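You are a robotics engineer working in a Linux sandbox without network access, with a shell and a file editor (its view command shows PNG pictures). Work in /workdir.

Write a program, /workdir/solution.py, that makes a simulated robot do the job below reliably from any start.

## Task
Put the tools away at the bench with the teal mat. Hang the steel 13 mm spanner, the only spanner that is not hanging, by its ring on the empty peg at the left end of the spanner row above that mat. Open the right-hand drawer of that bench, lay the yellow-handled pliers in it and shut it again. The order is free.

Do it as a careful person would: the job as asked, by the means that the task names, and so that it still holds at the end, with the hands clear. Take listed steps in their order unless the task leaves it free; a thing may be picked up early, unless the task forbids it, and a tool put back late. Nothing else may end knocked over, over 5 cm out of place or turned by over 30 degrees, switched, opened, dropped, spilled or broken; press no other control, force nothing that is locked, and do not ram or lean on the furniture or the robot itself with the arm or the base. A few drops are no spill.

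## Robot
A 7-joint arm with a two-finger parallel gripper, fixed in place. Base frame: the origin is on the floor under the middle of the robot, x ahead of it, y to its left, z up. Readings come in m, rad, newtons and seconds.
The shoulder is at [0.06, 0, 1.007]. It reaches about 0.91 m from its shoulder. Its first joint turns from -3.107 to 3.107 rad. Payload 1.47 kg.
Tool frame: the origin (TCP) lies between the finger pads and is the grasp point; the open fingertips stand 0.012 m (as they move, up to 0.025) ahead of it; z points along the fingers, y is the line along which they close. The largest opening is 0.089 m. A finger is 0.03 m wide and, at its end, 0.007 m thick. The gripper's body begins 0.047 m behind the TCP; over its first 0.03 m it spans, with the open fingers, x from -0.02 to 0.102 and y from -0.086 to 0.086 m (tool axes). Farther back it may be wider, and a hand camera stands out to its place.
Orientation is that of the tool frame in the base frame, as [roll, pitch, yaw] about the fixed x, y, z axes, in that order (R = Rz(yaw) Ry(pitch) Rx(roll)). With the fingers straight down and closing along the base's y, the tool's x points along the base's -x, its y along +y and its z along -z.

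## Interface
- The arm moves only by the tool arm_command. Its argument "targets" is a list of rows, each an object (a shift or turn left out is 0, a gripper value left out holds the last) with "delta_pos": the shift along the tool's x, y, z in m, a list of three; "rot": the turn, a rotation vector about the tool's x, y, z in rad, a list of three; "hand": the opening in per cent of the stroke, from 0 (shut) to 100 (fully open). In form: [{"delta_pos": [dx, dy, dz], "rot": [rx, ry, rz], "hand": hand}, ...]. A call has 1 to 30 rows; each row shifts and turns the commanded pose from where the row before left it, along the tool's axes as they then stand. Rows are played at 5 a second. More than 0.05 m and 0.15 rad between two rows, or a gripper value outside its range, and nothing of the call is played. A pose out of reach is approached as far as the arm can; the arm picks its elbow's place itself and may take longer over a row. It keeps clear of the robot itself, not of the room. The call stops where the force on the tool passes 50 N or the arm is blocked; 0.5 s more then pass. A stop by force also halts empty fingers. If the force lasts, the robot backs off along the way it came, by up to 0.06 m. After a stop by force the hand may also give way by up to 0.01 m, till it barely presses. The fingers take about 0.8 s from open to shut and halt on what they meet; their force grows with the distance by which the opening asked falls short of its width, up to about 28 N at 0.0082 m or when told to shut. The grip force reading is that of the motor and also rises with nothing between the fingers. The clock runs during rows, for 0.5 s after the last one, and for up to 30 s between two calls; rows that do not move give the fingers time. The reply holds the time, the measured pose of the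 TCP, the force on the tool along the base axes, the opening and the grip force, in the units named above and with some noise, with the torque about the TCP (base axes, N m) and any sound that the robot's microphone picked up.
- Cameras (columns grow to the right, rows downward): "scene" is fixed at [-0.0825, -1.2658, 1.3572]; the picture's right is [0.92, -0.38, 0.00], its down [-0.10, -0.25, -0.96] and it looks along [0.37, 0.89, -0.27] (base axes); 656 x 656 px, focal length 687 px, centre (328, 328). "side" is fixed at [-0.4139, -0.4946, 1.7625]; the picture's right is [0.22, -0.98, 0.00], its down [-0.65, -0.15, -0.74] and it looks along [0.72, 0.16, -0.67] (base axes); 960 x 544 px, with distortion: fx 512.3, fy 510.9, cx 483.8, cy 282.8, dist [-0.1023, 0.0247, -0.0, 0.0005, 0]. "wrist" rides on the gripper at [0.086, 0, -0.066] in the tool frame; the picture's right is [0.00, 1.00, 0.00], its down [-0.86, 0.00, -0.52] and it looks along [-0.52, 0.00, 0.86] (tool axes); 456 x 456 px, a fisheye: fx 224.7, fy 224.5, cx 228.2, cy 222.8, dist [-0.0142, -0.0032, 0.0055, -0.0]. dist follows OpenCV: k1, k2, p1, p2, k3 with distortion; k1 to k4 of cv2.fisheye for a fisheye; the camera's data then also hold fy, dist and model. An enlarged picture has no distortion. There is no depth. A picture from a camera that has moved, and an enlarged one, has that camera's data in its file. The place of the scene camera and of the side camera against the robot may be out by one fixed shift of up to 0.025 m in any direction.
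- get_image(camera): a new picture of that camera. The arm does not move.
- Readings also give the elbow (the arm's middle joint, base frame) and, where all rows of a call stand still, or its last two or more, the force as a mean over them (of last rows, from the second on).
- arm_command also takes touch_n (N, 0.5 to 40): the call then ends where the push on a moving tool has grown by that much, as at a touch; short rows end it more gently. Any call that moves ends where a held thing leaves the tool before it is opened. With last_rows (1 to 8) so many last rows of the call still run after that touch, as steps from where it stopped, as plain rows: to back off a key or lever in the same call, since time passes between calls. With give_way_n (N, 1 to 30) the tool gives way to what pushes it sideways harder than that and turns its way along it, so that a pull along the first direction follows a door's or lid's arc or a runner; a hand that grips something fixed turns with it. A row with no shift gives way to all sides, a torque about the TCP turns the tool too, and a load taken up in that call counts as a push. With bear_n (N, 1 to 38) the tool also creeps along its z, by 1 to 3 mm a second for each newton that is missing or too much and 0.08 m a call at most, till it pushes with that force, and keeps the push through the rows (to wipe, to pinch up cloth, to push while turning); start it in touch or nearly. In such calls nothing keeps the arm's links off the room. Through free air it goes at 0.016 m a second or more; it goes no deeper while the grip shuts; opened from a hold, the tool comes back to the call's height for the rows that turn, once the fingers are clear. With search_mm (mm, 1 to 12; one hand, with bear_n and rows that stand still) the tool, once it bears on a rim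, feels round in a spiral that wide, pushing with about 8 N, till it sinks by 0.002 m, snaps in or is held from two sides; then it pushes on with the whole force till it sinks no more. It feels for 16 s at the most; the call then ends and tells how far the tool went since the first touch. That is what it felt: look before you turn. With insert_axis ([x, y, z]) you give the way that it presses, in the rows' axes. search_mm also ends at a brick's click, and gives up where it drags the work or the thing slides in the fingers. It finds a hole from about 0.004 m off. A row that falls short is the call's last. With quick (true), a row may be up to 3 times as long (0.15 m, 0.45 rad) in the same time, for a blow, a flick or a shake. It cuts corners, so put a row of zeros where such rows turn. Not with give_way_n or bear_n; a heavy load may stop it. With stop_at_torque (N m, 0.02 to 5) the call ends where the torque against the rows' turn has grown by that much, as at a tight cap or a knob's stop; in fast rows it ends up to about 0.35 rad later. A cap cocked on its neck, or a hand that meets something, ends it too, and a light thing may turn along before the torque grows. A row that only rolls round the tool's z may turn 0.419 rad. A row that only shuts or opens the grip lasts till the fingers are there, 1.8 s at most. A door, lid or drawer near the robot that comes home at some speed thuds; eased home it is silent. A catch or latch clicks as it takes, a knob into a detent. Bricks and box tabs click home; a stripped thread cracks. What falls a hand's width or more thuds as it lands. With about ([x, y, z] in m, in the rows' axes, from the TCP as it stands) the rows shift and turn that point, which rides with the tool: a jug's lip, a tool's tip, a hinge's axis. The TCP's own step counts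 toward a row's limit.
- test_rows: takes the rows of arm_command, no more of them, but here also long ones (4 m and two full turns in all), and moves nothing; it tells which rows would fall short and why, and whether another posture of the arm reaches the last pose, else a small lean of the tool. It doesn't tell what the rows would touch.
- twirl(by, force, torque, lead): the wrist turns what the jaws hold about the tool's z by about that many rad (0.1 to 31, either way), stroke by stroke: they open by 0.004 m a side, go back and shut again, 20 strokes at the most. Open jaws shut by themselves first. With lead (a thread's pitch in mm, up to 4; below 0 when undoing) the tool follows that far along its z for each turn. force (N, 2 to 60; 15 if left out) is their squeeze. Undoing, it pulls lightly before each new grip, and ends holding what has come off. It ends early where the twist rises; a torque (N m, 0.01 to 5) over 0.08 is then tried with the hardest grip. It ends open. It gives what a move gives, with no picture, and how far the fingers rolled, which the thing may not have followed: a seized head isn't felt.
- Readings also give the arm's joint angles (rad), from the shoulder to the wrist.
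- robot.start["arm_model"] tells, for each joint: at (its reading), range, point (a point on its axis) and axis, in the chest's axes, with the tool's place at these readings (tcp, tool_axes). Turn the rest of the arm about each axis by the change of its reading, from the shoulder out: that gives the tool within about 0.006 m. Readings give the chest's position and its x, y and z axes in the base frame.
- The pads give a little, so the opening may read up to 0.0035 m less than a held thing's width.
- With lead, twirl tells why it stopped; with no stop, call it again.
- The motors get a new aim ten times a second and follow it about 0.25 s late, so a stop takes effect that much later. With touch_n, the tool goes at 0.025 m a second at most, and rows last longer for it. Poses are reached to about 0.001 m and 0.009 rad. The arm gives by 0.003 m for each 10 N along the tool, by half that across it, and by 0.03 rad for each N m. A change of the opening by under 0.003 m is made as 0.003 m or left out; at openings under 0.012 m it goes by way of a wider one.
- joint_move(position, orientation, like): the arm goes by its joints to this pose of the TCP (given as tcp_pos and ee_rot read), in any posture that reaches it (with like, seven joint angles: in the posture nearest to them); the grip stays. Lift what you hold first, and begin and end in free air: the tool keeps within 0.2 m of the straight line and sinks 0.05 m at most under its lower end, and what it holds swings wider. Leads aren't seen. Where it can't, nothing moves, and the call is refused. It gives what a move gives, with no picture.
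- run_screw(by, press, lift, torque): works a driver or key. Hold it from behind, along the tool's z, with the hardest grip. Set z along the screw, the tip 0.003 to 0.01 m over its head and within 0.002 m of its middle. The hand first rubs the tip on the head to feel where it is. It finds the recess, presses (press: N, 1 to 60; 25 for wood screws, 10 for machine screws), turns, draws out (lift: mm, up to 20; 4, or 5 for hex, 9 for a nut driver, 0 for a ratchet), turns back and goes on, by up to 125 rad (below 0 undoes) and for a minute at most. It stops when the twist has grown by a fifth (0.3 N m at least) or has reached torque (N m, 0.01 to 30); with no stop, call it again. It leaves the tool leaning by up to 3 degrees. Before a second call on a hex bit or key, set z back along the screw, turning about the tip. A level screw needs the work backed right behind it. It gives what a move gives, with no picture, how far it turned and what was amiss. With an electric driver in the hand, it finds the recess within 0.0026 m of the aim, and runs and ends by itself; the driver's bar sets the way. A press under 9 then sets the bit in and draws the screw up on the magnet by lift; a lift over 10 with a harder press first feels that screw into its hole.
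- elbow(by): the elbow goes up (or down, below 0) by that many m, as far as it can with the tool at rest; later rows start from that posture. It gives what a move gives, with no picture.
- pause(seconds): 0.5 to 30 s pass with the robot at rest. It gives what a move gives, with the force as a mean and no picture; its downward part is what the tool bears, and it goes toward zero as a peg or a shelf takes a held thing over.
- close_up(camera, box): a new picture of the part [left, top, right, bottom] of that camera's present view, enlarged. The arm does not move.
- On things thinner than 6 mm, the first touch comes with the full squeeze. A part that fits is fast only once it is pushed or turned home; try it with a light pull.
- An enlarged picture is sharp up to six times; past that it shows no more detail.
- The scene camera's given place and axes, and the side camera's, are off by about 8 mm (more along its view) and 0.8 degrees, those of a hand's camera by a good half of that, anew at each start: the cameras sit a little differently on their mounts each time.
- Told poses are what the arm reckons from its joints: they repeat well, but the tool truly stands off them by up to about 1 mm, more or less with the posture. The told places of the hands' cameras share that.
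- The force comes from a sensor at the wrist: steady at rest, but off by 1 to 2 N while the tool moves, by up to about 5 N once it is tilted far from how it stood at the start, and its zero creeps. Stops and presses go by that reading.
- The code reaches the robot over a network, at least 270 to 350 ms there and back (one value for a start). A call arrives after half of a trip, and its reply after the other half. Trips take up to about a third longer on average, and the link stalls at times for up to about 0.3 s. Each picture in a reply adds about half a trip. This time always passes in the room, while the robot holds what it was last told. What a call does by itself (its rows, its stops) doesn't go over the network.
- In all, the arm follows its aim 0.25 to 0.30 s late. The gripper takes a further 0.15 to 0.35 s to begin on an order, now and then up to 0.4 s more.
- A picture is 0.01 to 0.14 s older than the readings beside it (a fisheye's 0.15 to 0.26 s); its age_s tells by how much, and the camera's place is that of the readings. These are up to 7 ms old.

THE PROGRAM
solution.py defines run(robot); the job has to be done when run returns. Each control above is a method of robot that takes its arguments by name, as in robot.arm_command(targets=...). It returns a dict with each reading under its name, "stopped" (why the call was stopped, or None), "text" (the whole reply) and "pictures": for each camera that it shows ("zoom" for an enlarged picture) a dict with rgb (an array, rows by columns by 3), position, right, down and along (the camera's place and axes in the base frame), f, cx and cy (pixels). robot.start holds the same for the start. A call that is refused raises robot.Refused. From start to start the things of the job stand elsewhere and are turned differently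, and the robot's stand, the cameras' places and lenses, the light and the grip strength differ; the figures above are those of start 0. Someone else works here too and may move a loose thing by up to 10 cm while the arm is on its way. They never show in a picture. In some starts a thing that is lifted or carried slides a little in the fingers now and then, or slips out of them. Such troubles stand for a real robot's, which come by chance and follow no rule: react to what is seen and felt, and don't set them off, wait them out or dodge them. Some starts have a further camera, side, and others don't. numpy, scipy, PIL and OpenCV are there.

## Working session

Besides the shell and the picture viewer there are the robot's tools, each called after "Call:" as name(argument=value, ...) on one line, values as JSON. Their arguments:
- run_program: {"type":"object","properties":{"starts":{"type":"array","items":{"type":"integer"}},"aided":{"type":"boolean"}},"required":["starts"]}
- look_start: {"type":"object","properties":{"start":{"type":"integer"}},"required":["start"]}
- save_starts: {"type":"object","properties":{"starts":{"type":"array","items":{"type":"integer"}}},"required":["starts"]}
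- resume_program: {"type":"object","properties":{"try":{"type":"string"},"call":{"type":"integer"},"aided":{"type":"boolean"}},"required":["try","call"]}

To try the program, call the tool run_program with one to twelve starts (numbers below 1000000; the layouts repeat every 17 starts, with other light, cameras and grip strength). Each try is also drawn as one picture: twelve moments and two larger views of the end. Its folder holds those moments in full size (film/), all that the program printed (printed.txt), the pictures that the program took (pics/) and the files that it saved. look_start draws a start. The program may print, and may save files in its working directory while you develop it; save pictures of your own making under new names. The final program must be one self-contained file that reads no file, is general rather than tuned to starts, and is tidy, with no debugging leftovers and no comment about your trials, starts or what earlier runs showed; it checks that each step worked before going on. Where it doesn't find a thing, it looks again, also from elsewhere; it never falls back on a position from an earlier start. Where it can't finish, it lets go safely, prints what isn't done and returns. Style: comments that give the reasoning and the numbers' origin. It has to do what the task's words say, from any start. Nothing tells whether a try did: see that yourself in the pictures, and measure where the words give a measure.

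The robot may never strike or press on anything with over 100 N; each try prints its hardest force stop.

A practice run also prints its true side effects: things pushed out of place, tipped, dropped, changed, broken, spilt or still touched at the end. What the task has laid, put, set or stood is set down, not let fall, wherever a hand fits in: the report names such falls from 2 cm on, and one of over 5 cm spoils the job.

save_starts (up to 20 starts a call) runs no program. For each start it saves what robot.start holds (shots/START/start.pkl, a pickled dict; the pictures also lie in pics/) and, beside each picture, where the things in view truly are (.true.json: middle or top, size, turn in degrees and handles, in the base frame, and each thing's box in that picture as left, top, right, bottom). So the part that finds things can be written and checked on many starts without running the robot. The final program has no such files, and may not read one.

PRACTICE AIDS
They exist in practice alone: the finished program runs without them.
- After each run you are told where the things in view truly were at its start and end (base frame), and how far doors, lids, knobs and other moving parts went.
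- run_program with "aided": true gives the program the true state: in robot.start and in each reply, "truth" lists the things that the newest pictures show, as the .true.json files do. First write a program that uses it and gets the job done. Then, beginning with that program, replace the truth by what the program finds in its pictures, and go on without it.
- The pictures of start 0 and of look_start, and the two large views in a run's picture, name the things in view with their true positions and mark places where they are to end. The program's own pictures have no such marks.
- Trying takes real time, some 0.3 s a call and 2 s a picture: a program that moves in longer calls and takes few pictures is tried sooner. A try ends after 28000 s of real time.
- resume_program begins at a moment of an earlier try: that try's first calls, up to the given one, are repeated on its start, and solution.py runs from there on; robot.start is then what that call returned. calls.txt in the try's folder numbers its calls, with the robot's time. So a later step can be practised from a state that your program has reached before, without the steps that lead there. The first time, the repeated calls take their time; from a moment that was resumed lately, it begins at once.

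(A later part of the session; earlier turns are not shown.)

```bash
cd /workdir; cat dev/p3_cam.py dev/p4_mat.py
```

```text
# The wrist camera in the tool frame, as the robot's description gives it.
LENS = np.array([0.086, 0.0, -0.066])


class View:
    """A picture with its camera. mount corrects the told place and axes (6 numbers, own axes)."""

    def __init__(self, picture, mount=None):
        self.picture = picture
        self.rgb = picture["rgb"]
        self.axes = np.column_stack([picture[key] for key in ("right", "down", "along")])
        self.position = np.array(picture["position"], float)
        if mount is not None:
            self.position = self.position + self.axes @ mount[:3]
            self.axes = self.axes @ Rotation.from_rotvec(mount[3:]).as_matrix()
        self.focal = np.array([picture["f"], picture.get("fy", picture["f"])])
        # The told centre counts from the picture's corner, array indices from a pixel's middle.
        self.centre = np.array([picture["cx"], picture["cy"]]) - 0.5
        self.fisheye = picture.get("model") == "fisheye"
        self.dist = np.array(picture.get("dist", np.zeros(5)), float)

    def stretch(self, radius):
        """The lens's radial factor; its tangential terms are under a third of a pixel."""
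        k, r2 = self.dist, radius * radius
        if self.fisheye:
            return 1 + r2 * (k[0] + r2 * (k[1] + r2 * (k[2] + r2 * k[3])))
        return 1 + r2 * (k[0] + r2 * (k[1] + r2 * k[4]))

    def project(self, points):
        p = (np.asarray(points, float) - self.position) @ self.axes
        off = np.linalg.norm(p[..., :2], axis=-1) + 1e-12
        angle = np.arctan2(off, p[..., 2])
        radius = angle if self.fisheye else np.tan(np.minimum(angle, 1.3))
        return p[..., :2] * (radius * self.stretch(radius) / off)[..., None] * self.focal + self.centre

    def rays(self, pixels):
        p = (np.asarray(pixels, float) - self.centre) / self.focal
        seen = np.linalg.norm(p, axis=-1) + 1e-12
        radius = seen
        for _ in range(10):
            radius = seen / self.stretch(radius)
        angle = radius if self.fisheye else np.arctan(radius)
        local = np.concatenate([p * (np.sin(angle) / seen)[..., None], np.cos(angle)[..., None]], axis=-1)
        return local @ self.axes.T

    def on_plane(self, pixels, point, normal=UP):
        rays = self.rays(pixels)
        return self.position + rays * (np.dot(point - self.position, normal) / (rays @ normal))[..., None]

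    def sample(self, points, image=None):
        """The picture's values at a 2-D array of places in the room, and which of them it shows."""
        pixels = self.project(points).astype(np.float32)
        image = self.rgb if image is None else image
        values = cv2.remap(image, pixels[..., 0], pixels[..., 1], cv2.INTER_LINEAR,
                           borderMode=cv2.BORDER_REPLICATE)
        shown = np.all((pixels >= 0) & (pixels <= np.array(image.shape[1::-1]) - 1), axis=-1)
        if self.fisheye:
            shown &= np.linalg.norm(pixels - self.centre, axis=-1) < 0.52 * image.shape[0]
        return values, shown


def grid(origin, across, down, us, vs):
    """Places origin + u * across + v * down, as rows (v) by columns (u)."""
    return origin + np.asarray(us)[None, :, None] * across + np.asarray(vs)[:, None, None] * down


def viewpoint(target, direction, distance, side):
    """A tool pose whose camera sees target along direction, in the part that the fingers leave free.

    That part is centred 20 degrees above the camera's axis, 11 degrees inward of the tool's z.
    """
    rot = tool_axes(direction, side) @ turn([0, 1, 0], np.radians(11))
    return target - unit(direction) * distance - rot @ LENS, rot


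MAT_SIZE = np.array([0.30, 0.45])   # an A3 cutting mat
MAT_THICKNESS = 0.003
USUAL_BENCH_HEIGHT = 0.93           # only to aim the first looks; the wrist camera measures it


def teal(rgb):
    """Teal is told by ratios of the colours, which light and exposure leave alone."""
    r, g, b = np.moveaxis(rgb.astype(np.float32), -1, 0)
    return (g > 1.3 * r + 4) & (b > 0.72 * g) & (b < 1.35 * g) & (g > 35)


def largest_blob(mask):
    count, labels, stats, _ = cv2.connectedComponentsWithStats(mask.astype(np.uint8))
    if count < 2:
        return np.zeros(mask.shape, bool)
    return labels == 1 + np.argmax(stats[1:, cv2.CC_STAT_AREA])


def rough_bench(view, shoulder, height):
    """The bench from the teal patch in any picture, to a few centimetres; None if there is none."""
    cell = 0.004
    span = np.arange(-1.2, 1.2, cell)
    places = grid(np.array([0, 0, height]), np.array([1.0, 0, 0]), np.array([0, 1.0, 0]), span, span)
    colours, shown = view.sample(places)
    mask = (teal(colours) & shown).astype(np.uint8)
    mask = cv2.morphologyEx(mask, cv2.MORPH_CLOSE, np.ones((7, 7), np.uint8))
    mask = largest_blob(cv2.morphologyEx(mask, cv2.MORPH_OPEN, np.ones((7, 7), np.uint8)))
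    if not 0.55 < mask.sum() * cell ** 2 / MAT_SIZE.prod() < 1.4:
        return None
    # The mat's own rectangle is laid over the patch, which a picture's border may have cut.
    points = places[mask][::5, :2]

    def overhang(guess):
        local = (points - guess[:2]) @ turn(UP, guess[2])[:2, :2]
        return np.sum(np.maximum(np.abs(local) - 0.95 * MAT_SIZE / 2, 0) ** 2)

    fits = [minimize(overhang, [*points.mean(axis=0), yaw], method="Powell") for yaw in np.arange(0, 3, 0.5)]
    x, y, yaw = min(fits, key=lambda fit: fit.fun).x
    # The robot stands in the aisle, so the pegboard is on the mat's far side.
    if np.dot(heading(yaw)[:2], np.array([x, y]) - shoulder[:2]) < 0:
        yaw += np.pi
    return Bench([x, y, height], yaw)


def mat_edges(view, bench, reach):
    """Where the picture passes from the mat to the white top: rows of (column, row, axis, sign)."""
    found = []
    across = np.linspace(-reach, reach, 61)
    for axis in (0, 1):
        for sign in (-1, 1):
            out, along = sign * bench.axes[:, axis], bench.axes[:, 1 - axis]
            spots = np.linspace(-0.9, 0.9, 25) * MAT_SIZE[1 - axis] / 2
            places = grid(bench.origin + out * MAT_SIZE[axis] / 2, out, along, across, spots)
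            colours, shown = view.sample(places)
            for line, colour, seen in zip(places, colours.astype(np.float32), shown):
                inside = np.flatnonzero(teal(colour))
                if not seen.all() or len(inside) < 5 or inside[-1] > len(across) - 5:
                    continue
                # Red differs most between the two. The edge is where it is halfway up.
                red, last = colour[:, 0], inside[-1]
                margin = int(np.ceil(0.005 / (across[1] - across[0])))
                low, high = np.median(red[inside]), red[last:last + margin + 1].max()
                if high < 1.7 * low or last - margin < 0:
                    continue
                top = last + int(np.argmax(red[last:last + margin + 1]))
                k = np.flatnonzero(red[:top] < (low + high) / 2)[-1]
                share = ((low + high) / 2 - red[k]) / (red[k + 1] - red[k])
                found.append([*view.project(line[k] + share * (line[k + 1] - line[k])), axis, sign])
    return np.array(found).reshape(-1, 4)


def fit_bench(pictures, bench):
    """Fit the mat's pose and the wrist camera's mount to the mat's edges in several pictures.

    The mount is told some millimetres wrong, as much as the ring has play on the peg. Views
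    with the hand turned differently tell that error from the mat's own place.
    """
    state = np.concatenate([bench.origin, [bench.yaw], MAT_SIZE, np.zeros(6)])

    def misses(state, edges):
        guess, size, mount = Bench(state[:3], state[3]), state[4:6], state[6:]
        out = []
        for picture, edge in zip(pictures, edges):
            view, axis, sign = View(picture, mount), edge[:, 2].astype(int), edge[:, 3]
            lens, rays = guess.local(view.position), view.rays(edge[:, :2]) @ guess.axes
            # Of a side that faces the camera, the lower edge is seen against the bench.
            level = np.where(lens[axis] * sign > size[axis] / 2, -MAT_THICKNESS, 0.0)
            points = lens + rays * ((level - lens[2]) / rays[:, 2])[:, None]
            out.append((points[np.arange(len(edge)), axis] * sign - size[axis] / 2) / 0.0006)
        return np.concatenate(out + [(size - MAT_SIZE) / 0.0005, mount[:3] / 0.004, mount[3:] / 0.007])

    for reach in (0.03, 0.012, 0.009):
        bench = Bench(state[:3], state[3])
        edges = [mat_edges(View(picture, state[6:]), bench, reach) for picture in pictures]
        if sum(len(edge) > 25 for edge in edges) < 3:
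            return None
        fit = least_squares(misses, state, args=(edges,), loss="soft_l1", x_scale=0.01)
        state = fit.x
    if np.median(np.abs(fit.fun)) > 1.5:
        return None
    return Bench(state[:3], state[3]), state[6:]
```

```bash
cd /workdir; cat dev/p5_find.py dev/p6_grasp.py
```

```text
# The tools' outlines, measured in close-ups from above. x runs from the middle towards the
# spanner's ring and towards the pliers' jaws.
RING_AT, RING_RADIUS, HOLE_RADIUS, RING_THICKNESS = 0.085, 0.0126, 0.0067, 0.008
SHANK_WIDTH, HANDLE_WIDTH = 0.0115, 0.0098
HANDLE_LINE = np.array([(0.019, 0.003), (-0.005, 0.0152), (-0.047, 0.028), (-0.065, 0.0315)])


def spanner_outline(p):
    """Signed distance from the spanner's outline, negative inside."""
    x, y = p[..., 0], np.abs(p[..., 1])
    ring = np.abs(np.hypot(x - RING_AT, y) - (RING_RADIUS + HOLE_RADIUS) / 2) - (RING_RADIUS - HOLE_RADIUS) / 2
    shank = np.maximum(np.abs(x + 0.004) - 0.079, y - SHANK_WIDTH / 2)
    head = np.maximum(np.hypot(x + 0.089, y) - 0.0112, -0.089 - x)
    jaws = np.maximum(np.abs(x + 0.093) - 0.0045, np.abs(y - 0.0085) - 0.0023)
    return np.minimum.reduce([ring, shank, head, jaws])


def handles_outline(p):
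    """Signed distance from the pliers' two yellow handles."""
    p = np.stack([p[..., 0], np.abs(p[..., 1])], axis=-1)
    return np.minimum.reduce([segment_distance(p, a, b)
                              for a, b in zip(HANDLE_LINE, HANDLE_LINE[1:])]) - HANDLE_WIDTH / 2


def pliers_outline(p):
    jaws = segment_distance(p, (0.02, 0), (0.068, 0)) - np.interp(p[..., 0], (0.02, 0.068), (0.009, 0.003))
    return np.minimum(handles_outline(p), jaws)


def steel_evidence(colours, on_mat, shown):
    """From -1 to 1: grey where the mat is teal, and dark where the bench is white."""
    r, g, _ = np.moveaxis(colours.astype(np.float32) + 4, -1, 0)
    if (on_mat & shown).sum() < 100:
        return np.zeros_like(r)
    mat_ratio, mat_green = np.median((r / g)[on_mat & shown]), np.median(g[on_mat & shown])
    grey = np.clip((r / g - mat_ratio - 0.24) / 0.12, -1, 1)
    dark = np.clip((0.85 - g / mat_green) / 0.15, -1, 1)
    return np.where(on_mat, grey, dark)


def yellow_evidence(colours, *_):
    r, g, b = np.moveaxis(colours.astype(np.float32) + 4, -1, 0)
    return np.clip(np.minimum((g - b) / g - 0.3, np.minimum(r / g - 0.9, g / r - 0.6)) / 0.1, -1, 1)


def hidden_by_hand(view, places, opening):
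    """Which places the fingers or the gripper's body hide from the wrist camera."""
    # The camera's told axes in the tool frame give the tool's axes back.
    own = np.array([[0, -0.857, -0.516], [1, 0, 0], [0, -0.516, 0.857]])
    rays = (places - view.position) @ view.axes @ own.T
    inward = np.minimum(rays[..., 0], -1e-6)
    hidden = LENS[2] + rays[..., 2] * (0.03 - LENS[0]) / inward < -0.04
    for face in (0.018, 0.0, -0.018):
        reach = (face - LENS[0]) / inward
        y, z = np.abs(rays[..., 1] * reach), LENS[2] + rays[..., 2] * reach
        hidden |= (reach < 1) & (z < 0.028) & (y > opening / 2 - 0.004) & (y < opening / 2 + 0.02 + 0.6 * (0.028 - z))
    return hidden


def stencil(outline, points):
    """Weights that sum to 1/2 inside an outline and to -1/2 on a band round it."""
    distance = outline(points)
    inside, band = distance < 0, (distance > 0) & (distance < 0.005)
    return (0.5 * inside / inside.sum() - 0.5 * band / band.sum()).astype(np.float32)


def match_outline(evidence, xs, ys, outline):
    """The (x, y, yaw) where an outline fits a map of evidence (rows y, columns x), and its score."""
    cell = xs[1] - xs[0]
    coarse = cv2.GaussianBlur(evidence, (0, 0), 0.0012 / cell)[::2, ::2]
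    span = np.arange(-53, 54) * 2 * cell
    square = np.stack(np.meshgrid(span, span), axis=-1)
    peaks = []
    for yaw in np.radians(np.arange(0, 360, 4)):
        scores = cv2.filter2D(coarse, -1, stencil(outline, square @ turn(UP, yaw)[:2, :2]),
                              borderType=cv2.BORDER_CONSTANT)
        row, column = np.unravel_index(scores.argmax(), scores.shape)
        peaks.append((scores.max(), xs[2 * column], ys[2 * row], yaw))
    peaks.sort(reverse=True)

    span = np.arange(-0.106, 0.106, 0.0007)
    points = np.stack(np.meshgrid(span, span), axis=-1).reshape(-1, 2)
    weights = stencil(outline, points)
    points, weights = points[weights != 0], weights[weights != 0]
    smooth = cv2.GaussianBlur(evidence, (0, 0), 0.7)

    def misfit(guess):
        at = ((points @ turn(UP, guess[2])[:2, :2].T + guess[:2] - (xs[0], ys[0])) / cell).astype(np.float32)
        return -float(cv2.remap(smooth, at[None, :, 0], at[None, :, 1], cv2.INTER_LINEAR)[0] @ weights)

    # The spanner's ends differ little, so the best fit is also tried end for end.
    guesses = [peak[1:] for peak in peaks[:3]] + [np.add(peaks[0][1:], (0, 0, np.pi))]
    steps = np.vstack([np.zeros(3), np.diag([0.003, 0.003, 0.03])])
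    fits = [minimize(misfit, guess, method="Nelder-Mead",
                     options={"initial_simplex": guess + steps, "xatol": 1e-4, "fatol": 1e-4})
            for guess in map(np.array, guesses)]
    best = min(fits, key=lambda fit: fit.fun)
    return best.x, -best.fun


class Lying:
    """A tool that lies flat: its middle on the surface below it, and its axes."""

    def __init__(self, middle, yaw):
        self.middle, self.yaw, self.axes = middle, yaw, turn(UP, yaw)

    def world(self, x, y):
        return self.middle + self.axes @ np.array([x, y, 0.0])

    def moved_from(self, other):
        """How far its ends have gone, at most."""
        return max(np.linalg.norm(self.world(x, 0) - other.world(x, 0)) for x in (-0.07, 0.07))


def find_lying(view, opening, bench, kind, in_drawer=False):
    """Look for a tool on the bench round the mat, or on the drawer's floor; or None."""
    area, level = (bench.drawer.area(), bench.drawer.floor) if in_drawer else ((-0.22, 0.21, -0.37, 0.37), 0.0)
    xs, ys = np.arange(area[0], area[1], 0.001), np.arange(area[2], area[3], 0.001)
    # Both tools are widest about 5 mm above what they lie on.
    places = grid(bench.world([0, 0, level + 0.005]), bench.ahead, bench.left, xs, ys)
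    colours, shown = view.sample(places)
    shown &= ~hidden_by_hand(view, places, opening)
    behind = bench.local(view.on_plane(view.project(places), bench.origin))
    on_mat = np.all(np.abs(behind[..., :2]) < MAT_SIZE / 2 - 0.001, axis=-1)
    evidence = (kind.evidence(colours, on_mat, shown) * shown).astype(np.float32)
    (x, y, yaw), score = match_outline(evidence, xs, ys, kind.marked)
    print("  match", kind.name, np.array([x, y, np.degrees(yaw), score]))  #D
    return Lying(bench.world([x, y, level]), bench.yaw + yaw) if score > kind.least_score else None


def shade(view, places, reach):
    """How much darker than the white board around it each place is (0 to 1); reach is in cells."""
    colours, shown = view.sample(places)
    grey = cv2.GaussianBlur(colours.astype(np.float32).mean(axis=-1), (0, 0), 0.8)
    board = cv2.morphologyEx(grey, cv2.MORPH_CLOSE, np.ones((reach, reach), np.uint8))
    return np.clip(1 - grey / (cv2.blur(board, (reach, reach)) + 1), 0, 1) * shown


def triangulate(origins, targets):
    """The place nearest to the rays from origins through targets, and their worst miss."""
    across = [np.eye(3) - np.outer(ray, ray) for ray in unit(np.subtract(targets, origins))]
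    place = np.linalg.solve(sum(across), sum(m @ origin for m, origin in zip(across, origins)))
    return place, max(np.linalg.norm(m @ (place - origin)) for m, origin in zip(across, origins))


def hanging_rings(view, bench, depth):
    """The rings of the row of spanners above the mat, left to right, as seen on an upright plane."""
    places = grid(bench.world([depth, 0, 0]), -bench.left, -UP,
                  np.arange(-0.3, 0.3, 0.001), np.arange(-0.5, -0.1, 0.001))
    # The spanners take 0.5 to 0.8 of the board's light, their shadows under 0.2.
    dark = np.clip((shade(view, places, 41) - 0.2) / 0.25, 0, 1).astype(np.float32)

    def flanks(image, by):
        return np.roll(image, by, axis=1), np.roll(image, -by, axis=1)

    # A shank is dark over 90 mm with light board beside it; its ring bulges out to both sides.
    line = cv2.blur(dark, (5, 90))
    shank = line - np.maximum(*flanks(line, 13))
    bulge = np.minimum(*flanks(cv2.blur(dark, (4, 14)), 8))
    strength = cv2.GaussianBlur(shank, (0, 0), 2).max(axis=0)
    rings = []
    for column in np.flatnonzero((strength > 0.6) & (strength == maximum_filter1d(strength, 31))):
        middle = np.argmax(shank[:, column] > 0.95 * shank[:, column].max())
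        above = cv2.GaussianBlur(bulge, (0, 0), 2)[:middle, column]
        above[:max(middle - 90, 0)] = 0
        if above.max(initial=0) > 0.4:
            rings.append((above.argmax(), column))
    level = np.median([row for row, _ in rings]) if rings else 0
    return [places[row, column] for row, column in rings if abs(row - level) < 8]


def next_peg(views, bench):
    """Where the tip of the peg left of the hanging spanners should be, and the first ring; or None."""
    rows = [hanging_rings(view, bench, 0.19) for view in views]
    if min(map(len, rows)) < 3:
        return None
    origins = [view.position for view in views]
    rings = [triangulate(origins, seen) for seen in zip(*rows)]
    if max(miss for _, miss in rings) > 0.005:
        return None
    local = bench.local([ring for ring, _ in rings])
    pitch, first = np.polyfit(np.arange(len(local)), local[:, 1], 1)
    # The hooks' tips stand 29 mm in front of the rings' middles and 14 mm above them.
    return bench.world([np.median(local[:, 0]) - 0.029, first - pitch, np.median(local[:, 2]) + 0.014])


def peg_tip(views, bench, near):
    """The middle of the hook's end face, from level close-ups; or None.

    The chrome hook is nearly as light as the board, but its end mirrors the dark shelf. It is
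    the one dark spot with board above and beside it that all views put in the same place.
    """
    cell = 0.0002
    span = np.arange(-0.016, 0.016, cell)
    u, v = np.meshgrid(*[np.arange(-20, 21) * cell] * 2)
    spot, arch = np.hypot(u, v) < 0.0016, (np.abs(np.hypot(u, v) - 0.0027) < 0.0005) & (v < 0.0005)
    kernel = (spot / spot.sum() - arch / arch.sum()).astype(np.float32)
    best = (0.0, None)
    for depth in np.arange(-0.018, 0.018, 0.0004):
        places = grid(near + depth * bench.ahead, -bench.left, -UP, span, span)
        scores = []
        for view in views:
            dark = shade(view, places, 35).astype(np.float32)
            # The board's holes are black, the end face only grey.
            dark[cv2.dilate((dark > 0.72).astype(np.uint8), np.ones((7, 7), np.uint8)) > 0] = 0
            scores.append(np.maximum(cv2.filter2D(dark, -1, kernel), 0))
        agreed = np.prod(scores, axis=0) ** (1 / len(views))
        if agreed.max() > best[0]:
            best = agreed.max(), places[np.unravel_index(agreed.argmax(), agreed.shape)]
    # The slanted end face looks 2.7 mm high, so the spot fits 0.6 mm below its middle.
    return best[1] + 0.0006 * UP if best[0] > 0.2 else None


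def find_handle(views, bench, xs):
    """The middle of the right-hand drawer's handle in the bench frame, within the depths xs; or None.

    It is a light bar, 0.11 m long, before two light plates on the black front. Only at the
    right depth do views from different heights agree on where these are.
    """
    ys, zs = np.arange(-0.33, 0.08, 0.001), np.arange(-0.22, -0.05, 0.001)
    y, z = np.abs(np.meshgrid(np.arange(-75, 76) * 0.001, np.arange(-35, 36) * 0.001))

    def kernel(inside, around):
        return (inside / inside.sum() - around / around.sum()).astype(np.float32)

    bar = kernel((y < 0.04) & (z < 0.0045), (y < 0.035) & (z > 0.0065) & (z < 0.012))
    to_plate = np.maximum(np.abs(y - 0.05) - 0.009, z - 0.0165)
    plates = kernel(to_plate < -0.001, (to_plate > 0.001) & (to_plate < 0.008))

    def light(view, x):
        colours, shown = view.sample(grid(bench.world([x, 0, 0]), bench.left, UP, ys, zs))
        grey = colours.astype(np.float32).mean(axis=-1)
        black = np.percentile(grey[shown], 25) if shown.any() else 0
        return (np.clip((grey - black - 8) / 25, 0, 1) * shown).astype(np.float32)

    best = (0.0, None)
    for x in xs:
        scores = [np.maximum(cv2.filter2D(light(view, x + behind), -1, shape), 0)
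                  for view in views for behind, shape in ((0, bar), (Drawer.STANDOFF, plates))]
        agreed = np.prod(scores, axis=0) ** (1 / len(scores))
        if agreed.max() > best[0]:
            row, column = np.unravel_index(agreed.argmax(), agreed.shape)
            best = agreed.max(), np.array([x, ys[column], zs[row]])
    print("  handle", best)  #D
    return best[1] if best[0] > 0.3 else None


def held_ring(view, pinch, ring, sideways):
    """The middle and the axis of the held spanner's ring, dark before the board; or None.

    ring is where it should be. The pads keep the shank square to sideways and running through
    the pinch, so that the ring's middle also gives its axis.
    """
    def axis_at(middle):
        return unit(np.cross(middle - pinch, sideways))

    cell = 0.00025
    span = np.arange(-0.04, 0.04, cell)
    up = unit(ring - pinch)
    places = grid(ring, sideways, up, span, span)
    dark = np.clip((shade(view, places, 121) - 0.1) / 0.3, 0, 1).astype(np.float32)
    radius = np.hypot(*np.meshgrid(*[np.arange(-90, 91) * cell] * 2))
    best = (0.0,)
    for scale in np.arange(0.7, 1.35, 0.05):
        inner, outer = 0.95 * scale * HOLE_RADIUS, 1.05 * scale * RING_RADIUS
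        wall, hole = (radius > inner) & (radius < outer), radius < 0.9 * inner
        around = (radius > outer) & (radius < outer + 0.004)
        kernel = wall / wall.sum() - 0.5 * hole / hole.sum() - 0.5 * around / around.sum()
        scores = cv2.filter2D(dark, -1, kernel.astype(np.float32))
        if scores.max() > best[0]:
            best = scores.max(), scale, places[np.unravel_index(scores.argmax(), scores.shape)]
    if best[0] < 0.4:
        return None
    _, scale, seen = best

    # Spokes from the hole outward, all round but along the shank, meet the wall's two edges.
    steps = np.arange(0.5 * HOLE_RADIUS, 1.4 * RING_RADIUS, 0.0001) * scale
    angles = np.radians(np.arange(-135, 136, 5))[:, None, None]
    spokes = seen + steps[None, :, None] * (np.cos(angles) * up + np.sin(angles) * sideways)
    grey = view.sample(spokes)[0].astype(np.float32).mean(axis=-1)
    slope = np.gradient(cv2.GaussianBlur(np.log(grey + 20), (9, 1), 1.5), axis=1)
    inside = steps < scale * (HOLE_RADIUS + RING_RADIUS) / 2
    rows = np.arange(len(spokes))
    inner = unit(spokes[rows, np.argmin(slope * inside, axis=1)] - view.position)
    outer = unit(spokes[rows, np.argmax(slope * ~inside, axis=1)] - view.position)

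    def misses(middle):
        axis = axis_at(middle)

        def radii(rays):
            faces = [(np.dot(middle - view.position, axis) + side * RING_THICKNESS / 2) / (rays @ axis)
                     for side in (-1, 1)]
            return [np.linalg.norm(np.cross(view.position + rays * reach[:, None] - middle, axis), axis=1)
                    for reach in faces]

        # Seen askew, both faces narrow the hole and widen the outline.
        return np.concatenate([np.maximum(*radii(inner)) - HOLE_RADIUS,
                               np.minimum(*radii(outer)) - RING_RADIUS]) / 0.0002

    fit = least_squares(misses, view.position + (seen - view.position) / scale, loss="cauchy", x_scale=0.001)
    print("  ring", best[:2], np.median(np.abs(fit.fun)), np.median(fit.fun.reshape(2, -1), axis=1))  #D
    return (fit.x, axis_at(fit.x)) if np.median(np.abs(fit.fun)) < 2 else None


def free_places(view, opening, bench):
    """Places on the drawer's floor where the pliers would lie on nothing else, with costs."""
    drawer = bench.drawer
    front, back, right, left = drawer.area()
    cell = 0.002
    xs, ys = np.arange(front, back, cell), np.arange(right, left, cell)
    places = grid(bench.world([0, 0, drawer.floor + 0.004]), bench.ahead, bench.left, xs, ys)
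    colours, shown = view.sample(places)
    shown &= ~hidden_by_hand(view, places, opening)
    # Things differ from the plain floor around them, in colour or in brightness.
    floor = cv2.medianBlur(colours, 25).astype(np.float32)
    change = np.abs(cv2.GaussianBlur(colours.astype(np.float32), (0, 0), 1) - floor).max(axis=-1)
    clutter = np.clip(change / (floor.mean(axis=-1) + 10) / 0.2 - 0.5, 0, 1)
    clutter = np.where(shown, clutter, 0.3).astype(np.float32)
    # Black things are hard to see in the shade at the back, so the front is preferred.
    off_centre = np.hypot(*np.meshgrid(xs - front - 0.09, (ys - ys.mean()) / 3))
    span = np.arange(-55, 56) * cell
    square = np.stack(np.meshgrid(span, span), axis=-1)
    found = []
    for yaw in np.radians(np.arange(0, 360, 15)):
        distance = pliers_outline(square @ turn(UP, yaw)[:2, :2])
        # The fingers need 15 mm beside a handle; more room than that is better still.
        weights = np.clip(1 - distance / 0.035, 0, 1) ** 2
        near = cv2.filter2D(clutter, -1, (weights / weights.sum()).astype(np.float32))
        within = cv2.erode(np.ones(clutter.shape, np.uint8), (distance < 0.015).astype(np.uint8),
                           borderType=cv2.BORDER_CONSTANT, borderValue=0)
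        cost = 60 * near + 15 * off_centre
        for row, column in 4 * np.argwhere((within > 0)[::4, ::4] & (cost[::4, ::4] < 3)):
            place = Lying(bench.world([xs[column], ys[row], drawer.floor]), bench.yaw + yaw)
            found.append((place, cost[row, column]))
    return found


# The fingers, as the robot's description gives them, at openings under 0.03 m.
FINGER_REACH, FINGER_WIDTH, FINGER_THICKNESS = 0.025, 0.03, 0.007


class Spanner:
    name, width = "spanner", SHANK_WIDTH
    evidence, marked, outline = map(staticmethod, (steel_evidence, spanner_outline, spanner_outline))
    least_score = 0.52      # other dark, narrow things fit its outline by up to 0.45
    balls = [(x, 0) for x in np.linspace(-0.09, 0.09, 7)]
    # A hold is (x, y, heading of the camera's side). With the ring 0.1 m out on that side, the
    # camera looks through it.
    holds = [(RING_AT - 0.1, 0, 0)]
    # Leaning back brings the hand nearer to the shelf at the peg.
    leans, rolls, lean_cost = (0, 5, -5, 10, -10, 15), (0, -3, 3), 0.25


class Pliers:
    name, width = "pliers", HANDLE_WIDTH
    evidence, marked, outline = map(staticmethod, (yellow_evidence, handles_outline, pliers_outline))
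    least_score = 0.4       # nothing else here is yellow and forked
    balls = [(0.065, 0), (0.04, 0), (0.015, 0), (-0.02, 0), (-0.055, 0.03), (-0.055, -0.03)]
    # The straight part of either handle, splayed by 17 degrees, with room for a finger inside it.
    holds = [(-0.024, side * 0.021, end - side * 17) for side in (-1, 1) for end in (0, 180)]
    # With more roll, the higher finger would miss the handle's middle.
    leans, rolls, lean_cost = (0, 8, 16, 23, 30), (0, -4, 4, -8, 8), 0.09


def standing_height(rot, opening):
    """The TCP's height over a surface that the lowest corner of the fingertips touches."""
    rise = rot[2]
    return (-rise[2] * FINGER_REACH + abs(rise[0]) * FINGER_WIDTH / 2
            + abs(rise[1]) * (opening / 2 + FINGER_THICKNESS))


def way_down(pos, rot, bench, shoulder):
    """From a height at which the camera sees a whole tool, to just over it, to the surface.

    The arm reaches less far at that height, so the way begins nearer to the shoulder.
    """
    over = pos + 0.018 * UP
    high = over - 0.07 * rot[:, 2] + 0.04 * unit((shoulder - over) * (1, 1, 0))
    if over[2] < bench.origin[2]:
        high = np.array([*over[:2], bench.origin[2] + 0.08])
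    return [(place, rot) for place in (high, over, pos - 0.004 * UP)]


class Grasp:
    """A pose with the fingertips down on the surface, astride a part of a lying tool.

    To reach far, the hand leans along the part or rolls across it (degrees).
    """

    GAP = 0.024     # the opening on the way down: 6 mm of play on each side of the part

    def __init__(self, kind, lying, hold, lean, roll):
        self.kind, self.source, self.hold, self.tilts = kind, lying, hold, (lean, roll)
        x, y, side = hold
        self.cost = kind.lean_cost * abs(lean) + (roll / 3.5) ** 2
        self.rot = (tool_axes(-UP, heading(lying.yaw + np.radians(side)))
                    @ turn([1, 0, 0], np.radians(roll)) @ turn([0, 1, 0], np.radians(lean)))
        # The pads pinch the part 4 mm above the surface; leaning, they do so with their low corner.
        along, rise = -0.01 * np.clip(lean / 20, -1, 1), self.rot[2]
        self.pinch = np.array([along, 0, (0.004 - standing_height(self.rot, self.GAP) - rise[0] * along) / rise[2]])
        self.pos = lying.world(x, y) + 0.004 * UP - self.rot @ self.pinch
        # The tool's pose in the hand.
        self.middle, self.axes = self.rot.T @ (lying.middle - self.pos), self.rot.T @ lying.axes

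    def load(self):
        return np.array([[*(self.middle + self.axes @ (x, y, 0.005)), 0.013] for x, y in self.kind.balls])

    def laying(self, place):
        """The hand's pose when the tool lies at that place."""
        rot = place.axes @ self.axes.T
        return place.middle - rot @ self.middle, rot
```

```bash
cd /workdir; cat dev/p7_job.py
```

```text
class Job:
    """The steps of the job. Each raises Trouble if its own check fails, and can be begun again."""

    def __init__(self, robot):
        self.robot, self.arm = robot, Arm(robot)
        self.bench = self.mount = None
        self.tip = None         # the empty peg's tip
        self.held = None        # the Grasp on the tool that is in the hand
        self.room = None        # free places in the drawer
        self.data = {}  #D

    # ---- Looking

    def look(self):
        return View(self.robot.get_image(camera="wrist")["pictures"]["wrist"], self.mount)

    def close_up(self, place, half):
        """An enlarged wrist picture that reaches half pixels to each side of a place."""
        view = self.look()
        column, row = np.clip(view.project(place), half, len(view.rgb) - half).astype(int).tolist()
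        reply = self.robot.close_up(camera="wrist", box=[column - half, row - half, column + half, row + half])
        return View(reply["pictures"]["zoom"], self.mount)

    def look_at(self, target, direction, distance, sides):
        """Target, direction and the sides that the camera may be on are in the bench frame."""
        axes, target = self.bench.axes, self.bench.world(target)
        self.arm.travel([[viewpoint(target, axes @ direction, distance, axes @ side)] for side in sides], self.bench)
        return self.look()

    def first_views(self):
        """The start's pictures, best placed first; then the hand looks round, high over the furniture."""
        pictures = self.robot.start["pictures"]
        yield from (View(pictures[camera]) for camera in ("wrist", "side", "scene") if camera in pictures)
        arm, shoulder = self.arm, self.arm.kin.shoulder
        pos, rot = arm.aim
        for angle in (0, 0.5, 1.0, 1.5, 1.0, 0.5, 0, -0.5, -1.0):
            arm.glide(shoulder + turn(UP, angle) @ (pos - shoulder), turn(UP, angle) @ rot)
            yield self.look()

    def survey(self):
        """Find the bench by its mat, then measure it and the wrist camera's mount."""
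        shoulder = self.arm.kin.shoulder
        guesses = (rough_bench(view, shoulder, USUAL_BENCH_HEIGHT) for view in self.first_views())
        self.bench = self.bench or next(filter(None, guesses), None)
        if not self.bench:
            raise Trouble("no teal mat was seen")
        # The first look stands back, since a fixed camera may have put the mat 0.1 m wrong.
        view = self.look_at((0, 0, 0), (0.9, 0, -1), 0.4, [(1, 0, 0), (-1, 0, 0)])
        self.bench = rough_bench(view, shoulder, self.bench.origin[2]) or self.bench
        views = [view] + [self.look_at((0, 0, 0), direction, 0.33, sides) for direction, sides in (
            ((0.7, 0, -1), [(-1, 0, 0)]), ((0.45, -0.5, -1), [(0, 1, 0), (0, -1, 0)]),
            ((0.35, 0.45, -1), [(1, 0, 0)]))]
        fit = fit_bench([view.picture for view in views], self.bench)
        if not fit:
            raise Trouble("the mat's edges could not be measured")
        self.bench, self.mount = fit
        self.data["bench"] = self.bench.origin, self.bench.yaw, self.mount  #D

    def facing_board(self, lens):
        """The level pose that has the camera at that place of the bench frame."""
        rot = tool_axes(self.bench.ahead, UP)
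        return self.bench.world(lens) - rot @ LENS, rot

    def find_peg(self):
        arm, bench = self.arm, self.bench
        for back, height in ((-0.08, 0.33), (-0.05, 0.36), (-0.11, 0.30)):
            poses = [self.facing_board((back, y, height)) for y in (-0.07, 0.05)]
            arm.travel([poses], bench)
            first = self.look()
            arm.glide(*poses[1])
            near = next_peg([first, self.look()], bench)
            if near is None:
                continue
            # Three close-ups level with the tip, from so far off that the fingers stay clear of it.
            poses = [self.facing_board(bench.local(near) + (-0.125, y, 0)) for y in (0.06, 0, -0.05)]
            poses.append((poses[-1][0] + bench.axes @ (-0.1, 0, -0.06), poses[-1][1]))
            arm.travel([poses], bench)
            views = []
            for pose in poses[1:]:
                views.append(self.close_up(near, 35))
                arm.glide(*pose)
            tip = peg_tip(views, bench, near)
            if tip is not None:
                print("tip", bench.local(tip), bench.local(near))  #D
                return tip
        raise Trouble("the empty peg was not seen")

    def find_tool(self, kind):
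        """Look over the mat, then to its sides, its back and the open drawer for what may have fallen."""
        for target, slant in (((0, 0, 0), 0.4), ((0, 0.17, 0), 0.5), ((0, -0.17, 0), 0.6), ((0.1, 0, 0), 1.1)):
            view = self.look_at(target, (slant, 0, -1), 0.27, [(1, 0, 0), (0, 1, 0), (0, -1, 0)])
            lying = find_lying(view, self.arm.opening, self.bench, kind)
            if not lying and kind is Pliers:
                lying = self.pliers_in_drawer()
            if lying:
                return lying
        raise Trouble(f"no {kind.name} could be seen")

    # ---- Taking and laying

    def holding(self):
        return self.held is not None and abs(self.arm.opening - self.held.kind.width) < 0.003

    def touch_down(self, pos, push, step):
        """Lower the hand to a little under pos till it is pushed back; gives its height over pos."""
        self.arm.rest()
        self.arm.move(pos - 0.008 * UP, step=step, touch_n=push)
        return self.arm.pos[2] - pos[2]

    def go_over(self, kind, lying, blocked):
        """Bring the hand high over the best grasp on a tool, and give that; None if there is none."""
        arm, bench = self.arm, self.bench
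        grasps = [Grasp(kind, lying, hold, lean, roll)
                  for hold in kind.holds for lean in kind.leans for roll in kind.rolls]
        poses = [(grasp.pos, grasp.rot) for grasp in grasps]
        # The boxes round the furniture are generous, and the way down ends at a touch.
        gaps = arm.planner.body_gap(poses, bench)
        possible = arm.planner.reachable(poses) & (gaps > -0.008) & [blocked.count(g.hold[:2]) < 2 for g in grasps]
        for grasp, gap in zip(grasps, gaps):
            grasp.cost += 10 * blocked.count(grasp.hold[:2]) + 300 * max(0.005 - gap, 0)
        grasps = sorted((grasp for grasp, good in zip(grasps, possible) if good), key=lambda grasp: grasp.cost)[:8]
        if not grasps:
            return None
        ways = [way_down(grasp.pos, grasp.rot, bench, arm.kin.shoulder) for grasp in grasps]
        return grasps[arm.travel(ways, bench, extra=[grasp.cost for grasp in grasps])]

    def pick_up(self, kind):
        """Take a tool. It is looked at again twice on the way, since someone may move it meanwhile."""
        arm, bench = self.arm, self.bench
        lying, blocked = None, []
        for _ in range(10):
            arm.grip(arm.STROKE)
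            planned = lying or self.find_tool(kind)
            in_drawer = planned.middle[2] < bench.origin[2] - 0.05
            grasp = self.go_over(kind, planned, blocked)
            if not grasp:
                if in_drawer:
                    break
                self.rake(kind, planned)
                lying = None
                continue
            print(kind.name, "grasp", grasp.hold, grasp.tilts)  #D
            lying = find_lying(self.look(), arm.opening, bench, kind, in_drawer)
            if not lying or lying.moved_from(planned) > 0.008:
                continue
            grasp = Grasp(kind, lying, grasp.hold, *grasp.tilts)
            high, over, _ = way_down(grasp.pos, grasp.rot, bench, arm.kin.shoulder)
            arm.grip(Grasp.GAP)
            arm.follow([high, over], step=0.02, touch_n=6)
            lying = find_lying(self.look(), arm.opening, bench, kind, in_drawer)
            if lying and lying.moved_from(grasp.source) < 0.005:
                lying = None
                # A stop 3 mm too high means that a finger stands on something.
                if self.touch_down(grasp.pos, 3, 0.0015) > 0.003:
                    blocked.append(grasp.hold[:2])
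                    print("blocked")  #D
                elif self.lift(grasp, high):
                    return
            arm.grip(Grasp.GAP)
            arm.follow([(arm.aim[0] + 0.012 * UP, arm.aim[1]), high])
        raise Trouble(f"the {kind.name} could not be picked up")

    def lift(self, grasp, high):
        """Shut the fingers, just clear of the surface, and rise; tells whether the tool came along."""
        arm = self.arm
        print("touched", arm.pos[2] - grasp.pos[2])  #D
        arm.shift(0.0012 * UP)
        arm.grip(0)
        self.held = grasp
        print("gripped", arm.opening)  #D
        if self.holding() and not arm.shift(0.03 * UP, step=0.008):
            arm.move(*high, step=0.02)
        arm.rest()
        print("lifted", arm.opening, arm.force, arm.joints)  #D
        if not self.holding():
            self.held = None
        return self.holding()

    def rake(self, kind, lying):
        """Draw a tool that lies too far off for a grasp nearer, with the side of the shut fingers."""
        arm, bench = self.arm, self.bench
        inward = unit((arm.kin.shoulder - lying.middle) * (1, 1, 0))
        # The fingers start in a free spot just behind a part of the tool, in line with its middle
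        # if that can be, so that it turns little.
        span = np.arange(-0.12, 0.12, 0.004)
        spots = grid(np.zeros(3), inward, np.cross(UP, inward), span, span).reshape(-1, 3)
        free, ahead = (kind.outline(((spots + by * inward) @ lying.axes)[:, :2]) for by in (0, 0.024))
        spots = spots[(free > 0.012) & (ahead < 0.002) & (ahead > -0.002)]
        poses, costs = [], []
        for lean in (25, 40, 55):
            rot = tool_axes(-UP, -inward) @ turn([0, 1, 0], np.radians(lean))
            poses += [(lying.middle + spot - rot @ (-FINGER_WIDTH / 2, 0, FINGER_REACH), rot) for spot in spots]
            costs += list(lean / 1000 + np.abs(np.cross(spots, inward)[:, 2]))
        possible = arm.planner.reachable(poses) & (arm.planner.body_gap(poses, bench) > 0.005)
        if not possible.any():
            raise Trouble(f"the {kind.name} lay out of reach")
        pos, rot = poses[np.argmin(np.where(possible, costs, np.inf))]
        # A leaning finger overhangs the tool, so it comes down along its own length, to 2 mm over
        # the surface.
        low, up = pos + 0.002 * UP, -rot[:, 2] / -rot[2, 2]
        high, over = low + 0.08 * up, low + 0.018 * up
        arm.travel([[(place, rot) for place in (high, low, low + 0.09 * inward)]], bench)
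        arm.grip(Grasp.GAP)
        arm.glide(over, step=0.02, touch_n=6)
        seen = find_lying(self.look(), arm.opening, bench, kind)
        if seen and seen.moved_from(lying) < 0.008:
            arm.grip(0)
            if not arm.move(low, step=0.003, touch_n=4):
                arm.shift(0.09 * inward, step=0.005, touch_n=15)
                arm.shift(-0.004 * inward)
            print("raked", bench.local(lying.middle), bench.local(pos), np.degrees(np.arccos(-rot[2, 2])), arm.force)  #D
        arm.shift(0.05 * up, step=0.01)

    def lay_down(self, places):
        """Set the held tool down at the best of the (place, cost) pairs that leave the hand room."""
        arm, bench, grasp = self.arm, self.bench, self.held
        poses = [grasp.laying(place) for place, _ in places]
        gaps = arm.planner.body_gap(poses, bench)
        costs = np.array([cost for _, cost in places]) + 80 * np.maximum(0.025 - gaps, 0)
        # The best place for each eighth of a turn, so that the wrist has a choice.
        choices = {}
        for k in np.argsort(costs):
            if gaps[k] > 0.005:
                choices.setdefault(int(places[k][0].yaw // (np.pi / 4)) % 8, k)
        if not choices:
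            raise Trouble(f"the hand has no room to lay the {grasp.kind.name} down")
        choices = list(choices.values())
        # It comes straight down from 70 mm over the bench, where even a tilted tool clears the edge.
        ways = [[(poses[k][0] + (bench.origin[2] + 0.07 - places[k][0].middle[2]) * UP, poses[k][1]), poses[k]]
                for k in choices]
        high, (pos, _) = ways[arm.travel(ways, bench, grasp.load(), [costs[k] for k in choices])]
        if pos[2] + 0.07 < high[0][2] - 0.001:
            arm.glide(pos + 0.07 * UP, step=0.02)
        # A tool that has tilted in the fingers lands on one end; a firmer push turns it flat.
        for push in (5, 12, 20):
            height = self.touch_down(pos, push, 0.003)
            print("laid", bench.local(pos), height, arm.force, arm.opening)  #D
            if height < 0.003 or not self.holding():
                break
        landed = self.holding() and height < 0.012
        if landed:
            arm.grip(Grasp.GAP)
            self.held = None
        arm.move(arm.aim[0] + 0.02 * UP, step=0.008)
        arm.move(*high)
        if not landed:
            raise Trouble(f"the {grasp.kind.name} did not come to lie flat")

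    def let_go(self):
        """After trouble: put a tool that is still held back where it lay, and open the hand."""
        self.arm.rest()
        if self.holding():
            source = self.held.source
            self.lay_down([(Lying(source.middle + self.bench.axes @ (x, y, 0), source.yaw), 50 * np.hypot(x, y))
                           for x, y in ((0, 0), (-0.03, 0), (0, 0.03), (0, -0.03))])
        self.held = None

    # ---- The spanner

    # Places of the ring's middle (inward and up from the peg's tip) with its axis's tilt in degrees.
    # The hook slopes down from its tip, 8 mm in and 9 mm down, to a level shank 40 mm long. Tilted
    # by 20 degrees, the 8 mm thick ring has 2 mm of play all along that way, and the camera still
    # passes under the shelf's front board.
    SIGHTING = [(-0.06, -0.04, 20), (-0.022, 0.0, 20)]
    THREADING = [(-0.009, 0.0025, 20), (-0.002, 0.0, 20), (0.0085, -0.0078, 20), (0.028, -0.0087, 0)]

    def ring_pose(self, ring, axis, inward, up, tilt):
        """The hand's pose that puts the ring (its middle and axis in the tool frame) at such a place."""
        through = turn(self.bench.left, np.radians(tilt)) @ self.bench.ahead
        rot = tool_axes(through, UP) @ tool_axes(axis, (1, 0, 0)).T
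        return self.tip + inward * self.bench.ahead + up * UP - rot @ ring, rot

    def sight_ring(self, ring):
        """Measure the ring in the hand, where the spanner may have slid or tilted."""
        arm = self.arm
        expected = arm.pos + arm.rot @ ring
        view = self.close_up(expected, 60)
        self.data.setdefault("rings", []).append((view.picture, arm.pos, arm.rot, self.held.pinch, ring))  #D
        seen = held_ring(view, arm.pos + arm.rot @ self.held.pinch, expected, arm.rot[:, 1])
        if seen is None:
            raise Trouble("the spanner's ring was not seen in the hand")
        print("ring moved", arm.rot.T @ (seen[0] - arm.pos) - ring, arm.rot.T @ seen[1])  #D
        ring, axis = arm.rot.T @ (seen[0] - arm.pos), arm.rot.T @ seen[1]
        poses = [self.ring_pose(ring, axis, *place) for place in self.THREADING]
        if arm.planner.body_gap(poses, self.bench).min() < -0.008:
            raise Trouble("the spanner has slid so far that the hand would meet the shelf")
        return ring, axis

    def thread(self, poses):
        """Pass the ring over the hook and lower it; tells whether the hook then carries it."""
        arm = self.arm
        arm.glide(*poses[0], step=0.01)
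        passed = 1
        while passed < len(poses) and not arm.move(*poses[passed], step=0.002, swing=0.04, touch_n=5):
            passed += 1
        print("threaded", passed, arm.force)  #D
        if not self.holding():
            raise Trouble("the spanner slipped out at the peg")
        # From the bend on, the hook is through the ring. Centred, it has 4.6 mm to sink.
        level = arm.pos[2]  #D
        if passed >= len(poses) - 1 and arm.shift(-0.011 * UP, step=0.001, touch_n=2.5):
            print("lowered", level - arm.pos[2])  #D
            return True
        # A ring that cannot be drawn back the way it came is caught on the hook.
        return bool(arm.follow(poses[passed - 1::-1], step=0.003, swing=0.05, touch_n=12))

    def hang(self):
        arm, bench, grasp = self.arm, self.bench, self.held
        ring, axis = grasp.middle + grasp.axes @ (RING_AT, 0, RING_THICKNESS / 2), -grasp.axes[:, 2]
        way = self.SIGHTING + self.THREADING + [(-0.03, -0.014, 0)]
        arm.travel([[self.ring_pose(ring, axis, *place) for place in way]], bench, grasp.load())
        try:
            ring, axis = self.sight_ring(ring)
            for _ in range(3):
                arm.glide(*self.ring_pose(ring, axis, *self.SIGHTING[1]), step=0.02)
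                ring, axis = self.sight_ring(ring)
                if self.thread([self.ring_pose(ring, axis, *place) for place in self.THREADING]):
                    arm.grip(Grasp.GAP + 0.004)
                    self.held = None
                    return
            raise Trouble("the ring did not go over the peg")
        finally:
            # Straight back, then down and out from under the shelf.
            back = arm.aim[0] - 0.05 * bench.ahead
            arm.follow([(back, arm.aim[1]), (back + bench.axes @ (-0.04, 0, -0.04), arm.aim[1])], step=0.012)

    def spanner_hangs(self):
        """Whether the row of hanging spanners is seen to have a ring on the peg."""
        arm, bench = self.arm, self.bench
        x, y, z = bench.local(self.tip)
        arm.grip(arm.STROKE)
        for aside in (-0.05, 0.0):
            arm.travel([[self.facing_board((-0.08, y + aside, 0.33))]], bench)
            rings = hanging_rings(self.look(), bench, x + 0.028)
            if any(np.linalg.norm(bench.local(ring)[1:] - (y, z - 0.014)) < 0.012 for ring in rings):
                return True
        return False

    def stow_spanner(self):
        # A spanner that slipped out at the peg may have stayed on it.
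        if self.tip is not None and self.spanner_hangs():
            return
        self.tip = self.find_peg()
        self.pick_up(Spanner)
        self.hang()
        if not self.spanner_hangs():
            raise Trouble("the spanner was not seen on the peg")

    # ---- The drawer and the pliers

    # Far enough for the hand to pass the bench's edge, and well short of the runners' end.
    OPEN_BY = 0.225

    def find_drawer(self):
        """See where the handle is; the first time, that is where it is with the drawer shut."""
        arm, bench, drawer = self.arm, self.bench, self.bench.drawer
        # A handle stands some 30 mm before the bench's edge, 0.12 m under its top.
        x, y, z = drawer.handle() if drawer else (-0.23, -0.11, -0.12)
        arm.grip(arm.STROKE)
        for distance, depth in ((0.2, 0.02), (0.24, 0.12)):
            views = [self.look_at((x + Drawer.STANDOFF, y, z), (np.cos(slope), 0, -np.sin(slope)), distance,
                                  [(0, 0, 1), (0, 1, 0), (0, -1, 0)]) for slope in (0.65, 0.25)]
            self.data.setdefault("handle", []).append([view.picture for view in views])  #D
            handle = find_handle(views, bench, np.arange(x - depth, x + depth, 0.001))
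            if handle is not None:
                bench.drawer = drawer or Drawer(handle)
                bench.drawer.pulled = bench.drawer.home[0] - handle[0]
                return
        raise Trouble("the drawer's handle was not seen")

    def slide_drawer(self, to):
        """Move the drawer by its handle till it is out by so much; 0 eases and presses it home."""
        arm, bench, drawer = self.arm, self.bench, self.bench.drawer
        handle, by = bench.world(drawer.handle()), (drawer.pulled - to) * bench.ahead
        ways, costs = [], []
        # Sloping down, the upper finger hooks behind the bar and the wrist keeps clear of the robot.
        for slope, cost in ((38, 0.0), (30, 0.5), (45, 0.5)):
            for side in (-1, 1):
                rot = tool_axes(turn(bench.left, np.radians(slope)) @ bench.ahead, side * bench.left)
                # Any deeper, and the upper finger would touch the drawer's front.
                pos, back = handle - 0.012 * rot[:, 2], -0.055 * rot[:, 2]
                ways.append([(place, rot) for place in (pos + back, pos, pos + by, pos + by + back)])
                costs.append(cost)
        gap = Drawer.BAR + 0.016
        arm.grip(gap)
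        way = ways[arm.travel(ways, bench, extra=costs)]
        arm.move(*way[1], step=0.01, touch_n=5)
        # Giving way lets the fingers centre the hand on the bar.
        arm.grip(0, give_way_n=3)

        def on_bar():
            return abs(arm.opening - Drawer.BAR) < 0.003

        start = arm.pos
        print("handle", arm.opening, arm.force, (arm.pos - way[1][0]) @ bench.axes)  #D
        if on_bar():
            # Slowly, so that nothing in the drawer slides or rolls.
            arm.shift(by if to else by - min(drawer.pulled, 0.012) * bench.ahead, step=0.01)
            print("slid", arm.force)  #D
            for push in () if to else (12, 25, 38):
                arm.move(start + by + 0.008 * bench.ahead, step=0.0015, touch_n=push)
                print("home", push, np.dot(arm.pos - start - by, bench.ahead), arm.force)  #D
                if np.dot(arm.pos - start - by, bench.ahead) > -0.001:
                    break
        drawer.pulled += np.dot(start - arm.pos, bench.ahead)
        kept_hold = on_bar()
        arm.grip(gap)
        arm.shift(-0.055 * arm.rot[:, 2], step=0.015)
        if not kept_hold or abs(drawer.pulled - to) > 0.01:
            self.find_drawer()
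            raise Trouble(f"the drawer stands {drawer.pulled:.3f} m out instead of {to:.3f}")

    def look_in_drawer(self):
        front, _, right, left = self.bench.drawer.area()
        self.arm.grip(self.arm.STROKE)
        return self.look_at((front + 0.1, (right + left) / 2, self.bench.drawer.floor), (0.2, 0, -1), 0.27,
                            [(1, 0, 0), (-1, 0, 0), (0, 1, 0), (0, -1, 0)])

    def pliers_in_drawer(self):
        view = self.look_in_drawer()
        return find_lying(view, self.arm.opening, self.bench, Pliers, in_drawer=True)

    def stow_pliers(self):
        if not self.bench.drawer:
            self.find_drawer()
        if self.bench.drawer.pulled < self.OPEN_BY - 0.02:
            self.slide_drawer(self.OPEN_BY)
        if not self.room:
            view = self.look_in_drawer()
            self.data["drawer"] = view.picture, self.bench.drawer.home, self.bench.drawer.pulled  #D
            self.room = free_places(view, self.arm.opening, self.bench)
        if not self.room:
            raise Trouble("no free place was seen in the drawer")
        self.pick_up(Pliers)
        self.lay_down(self.room)
        if not self.pliers_in_drawer():
            raise Trouble("the pliers were not seen lying in the drawer")

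    def shut_drawer(self):
        drawer = self.bench.drawer
        # The handle is seen to about 1 mm.
        if drawer and drawer.pulled > 0.003:
            self.slide_drawer(0.0)
            self.find_drawer()
            if drawer.pulled > 0.003:
                raise Trouble(f"the drawer stands {drawer.pulled:.3f} m out")


def attempt(job, step, tries):
    """Try a step till it works. Gives None, or else the last trouble."""
    trouble = None
    for _ in range(tries):
        try:
            job.let_go()
            step()
            return None
        except (Trouble, job.robot.Refused) as error:
            trouble = error
            print(f"{step.__name__.replace('_', ' ')}: {trouble}")
    return trouble


def run(robot):
    import pickle  #D
    np.set_printoptions(precision=4, suppress=True, linewidth=200, legacy="1.25")  #D
    log = open("log.txt", "w")  #D
    global print  #D
    shown = print  #D
    print = lambda *a: (shown(*a, file=log, flush=True), ":" in str(a[0]) and shown(*a))  #D
    job = Job(robot)
    trouble = attempt(job, job.survey, 3)
    if trouble:
        print(f"Not done: the whole job, since {trouble}.")
        return
    steps = (("hanging the spanner", job.stow_spanner), ("laying the pliers in the drawer", job.stow_pliers),
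             ("shutting the drawer", job.shut_drawer), ("setting down what the hand holds", job.let_go))
    undone = [(name, trouble) for name, step in steps if (trouble := attempt(job, step, 4))]
    for name, trouble in undone:
        print(f"Not done: {name}, since {trouble}.")
    if not undone:
        print("Done: the spanner hangs on its peg and the pliers lie in the shut drawer.")
    pickle.dump(job.data, open("data.pkl", "wb"))  #D
```

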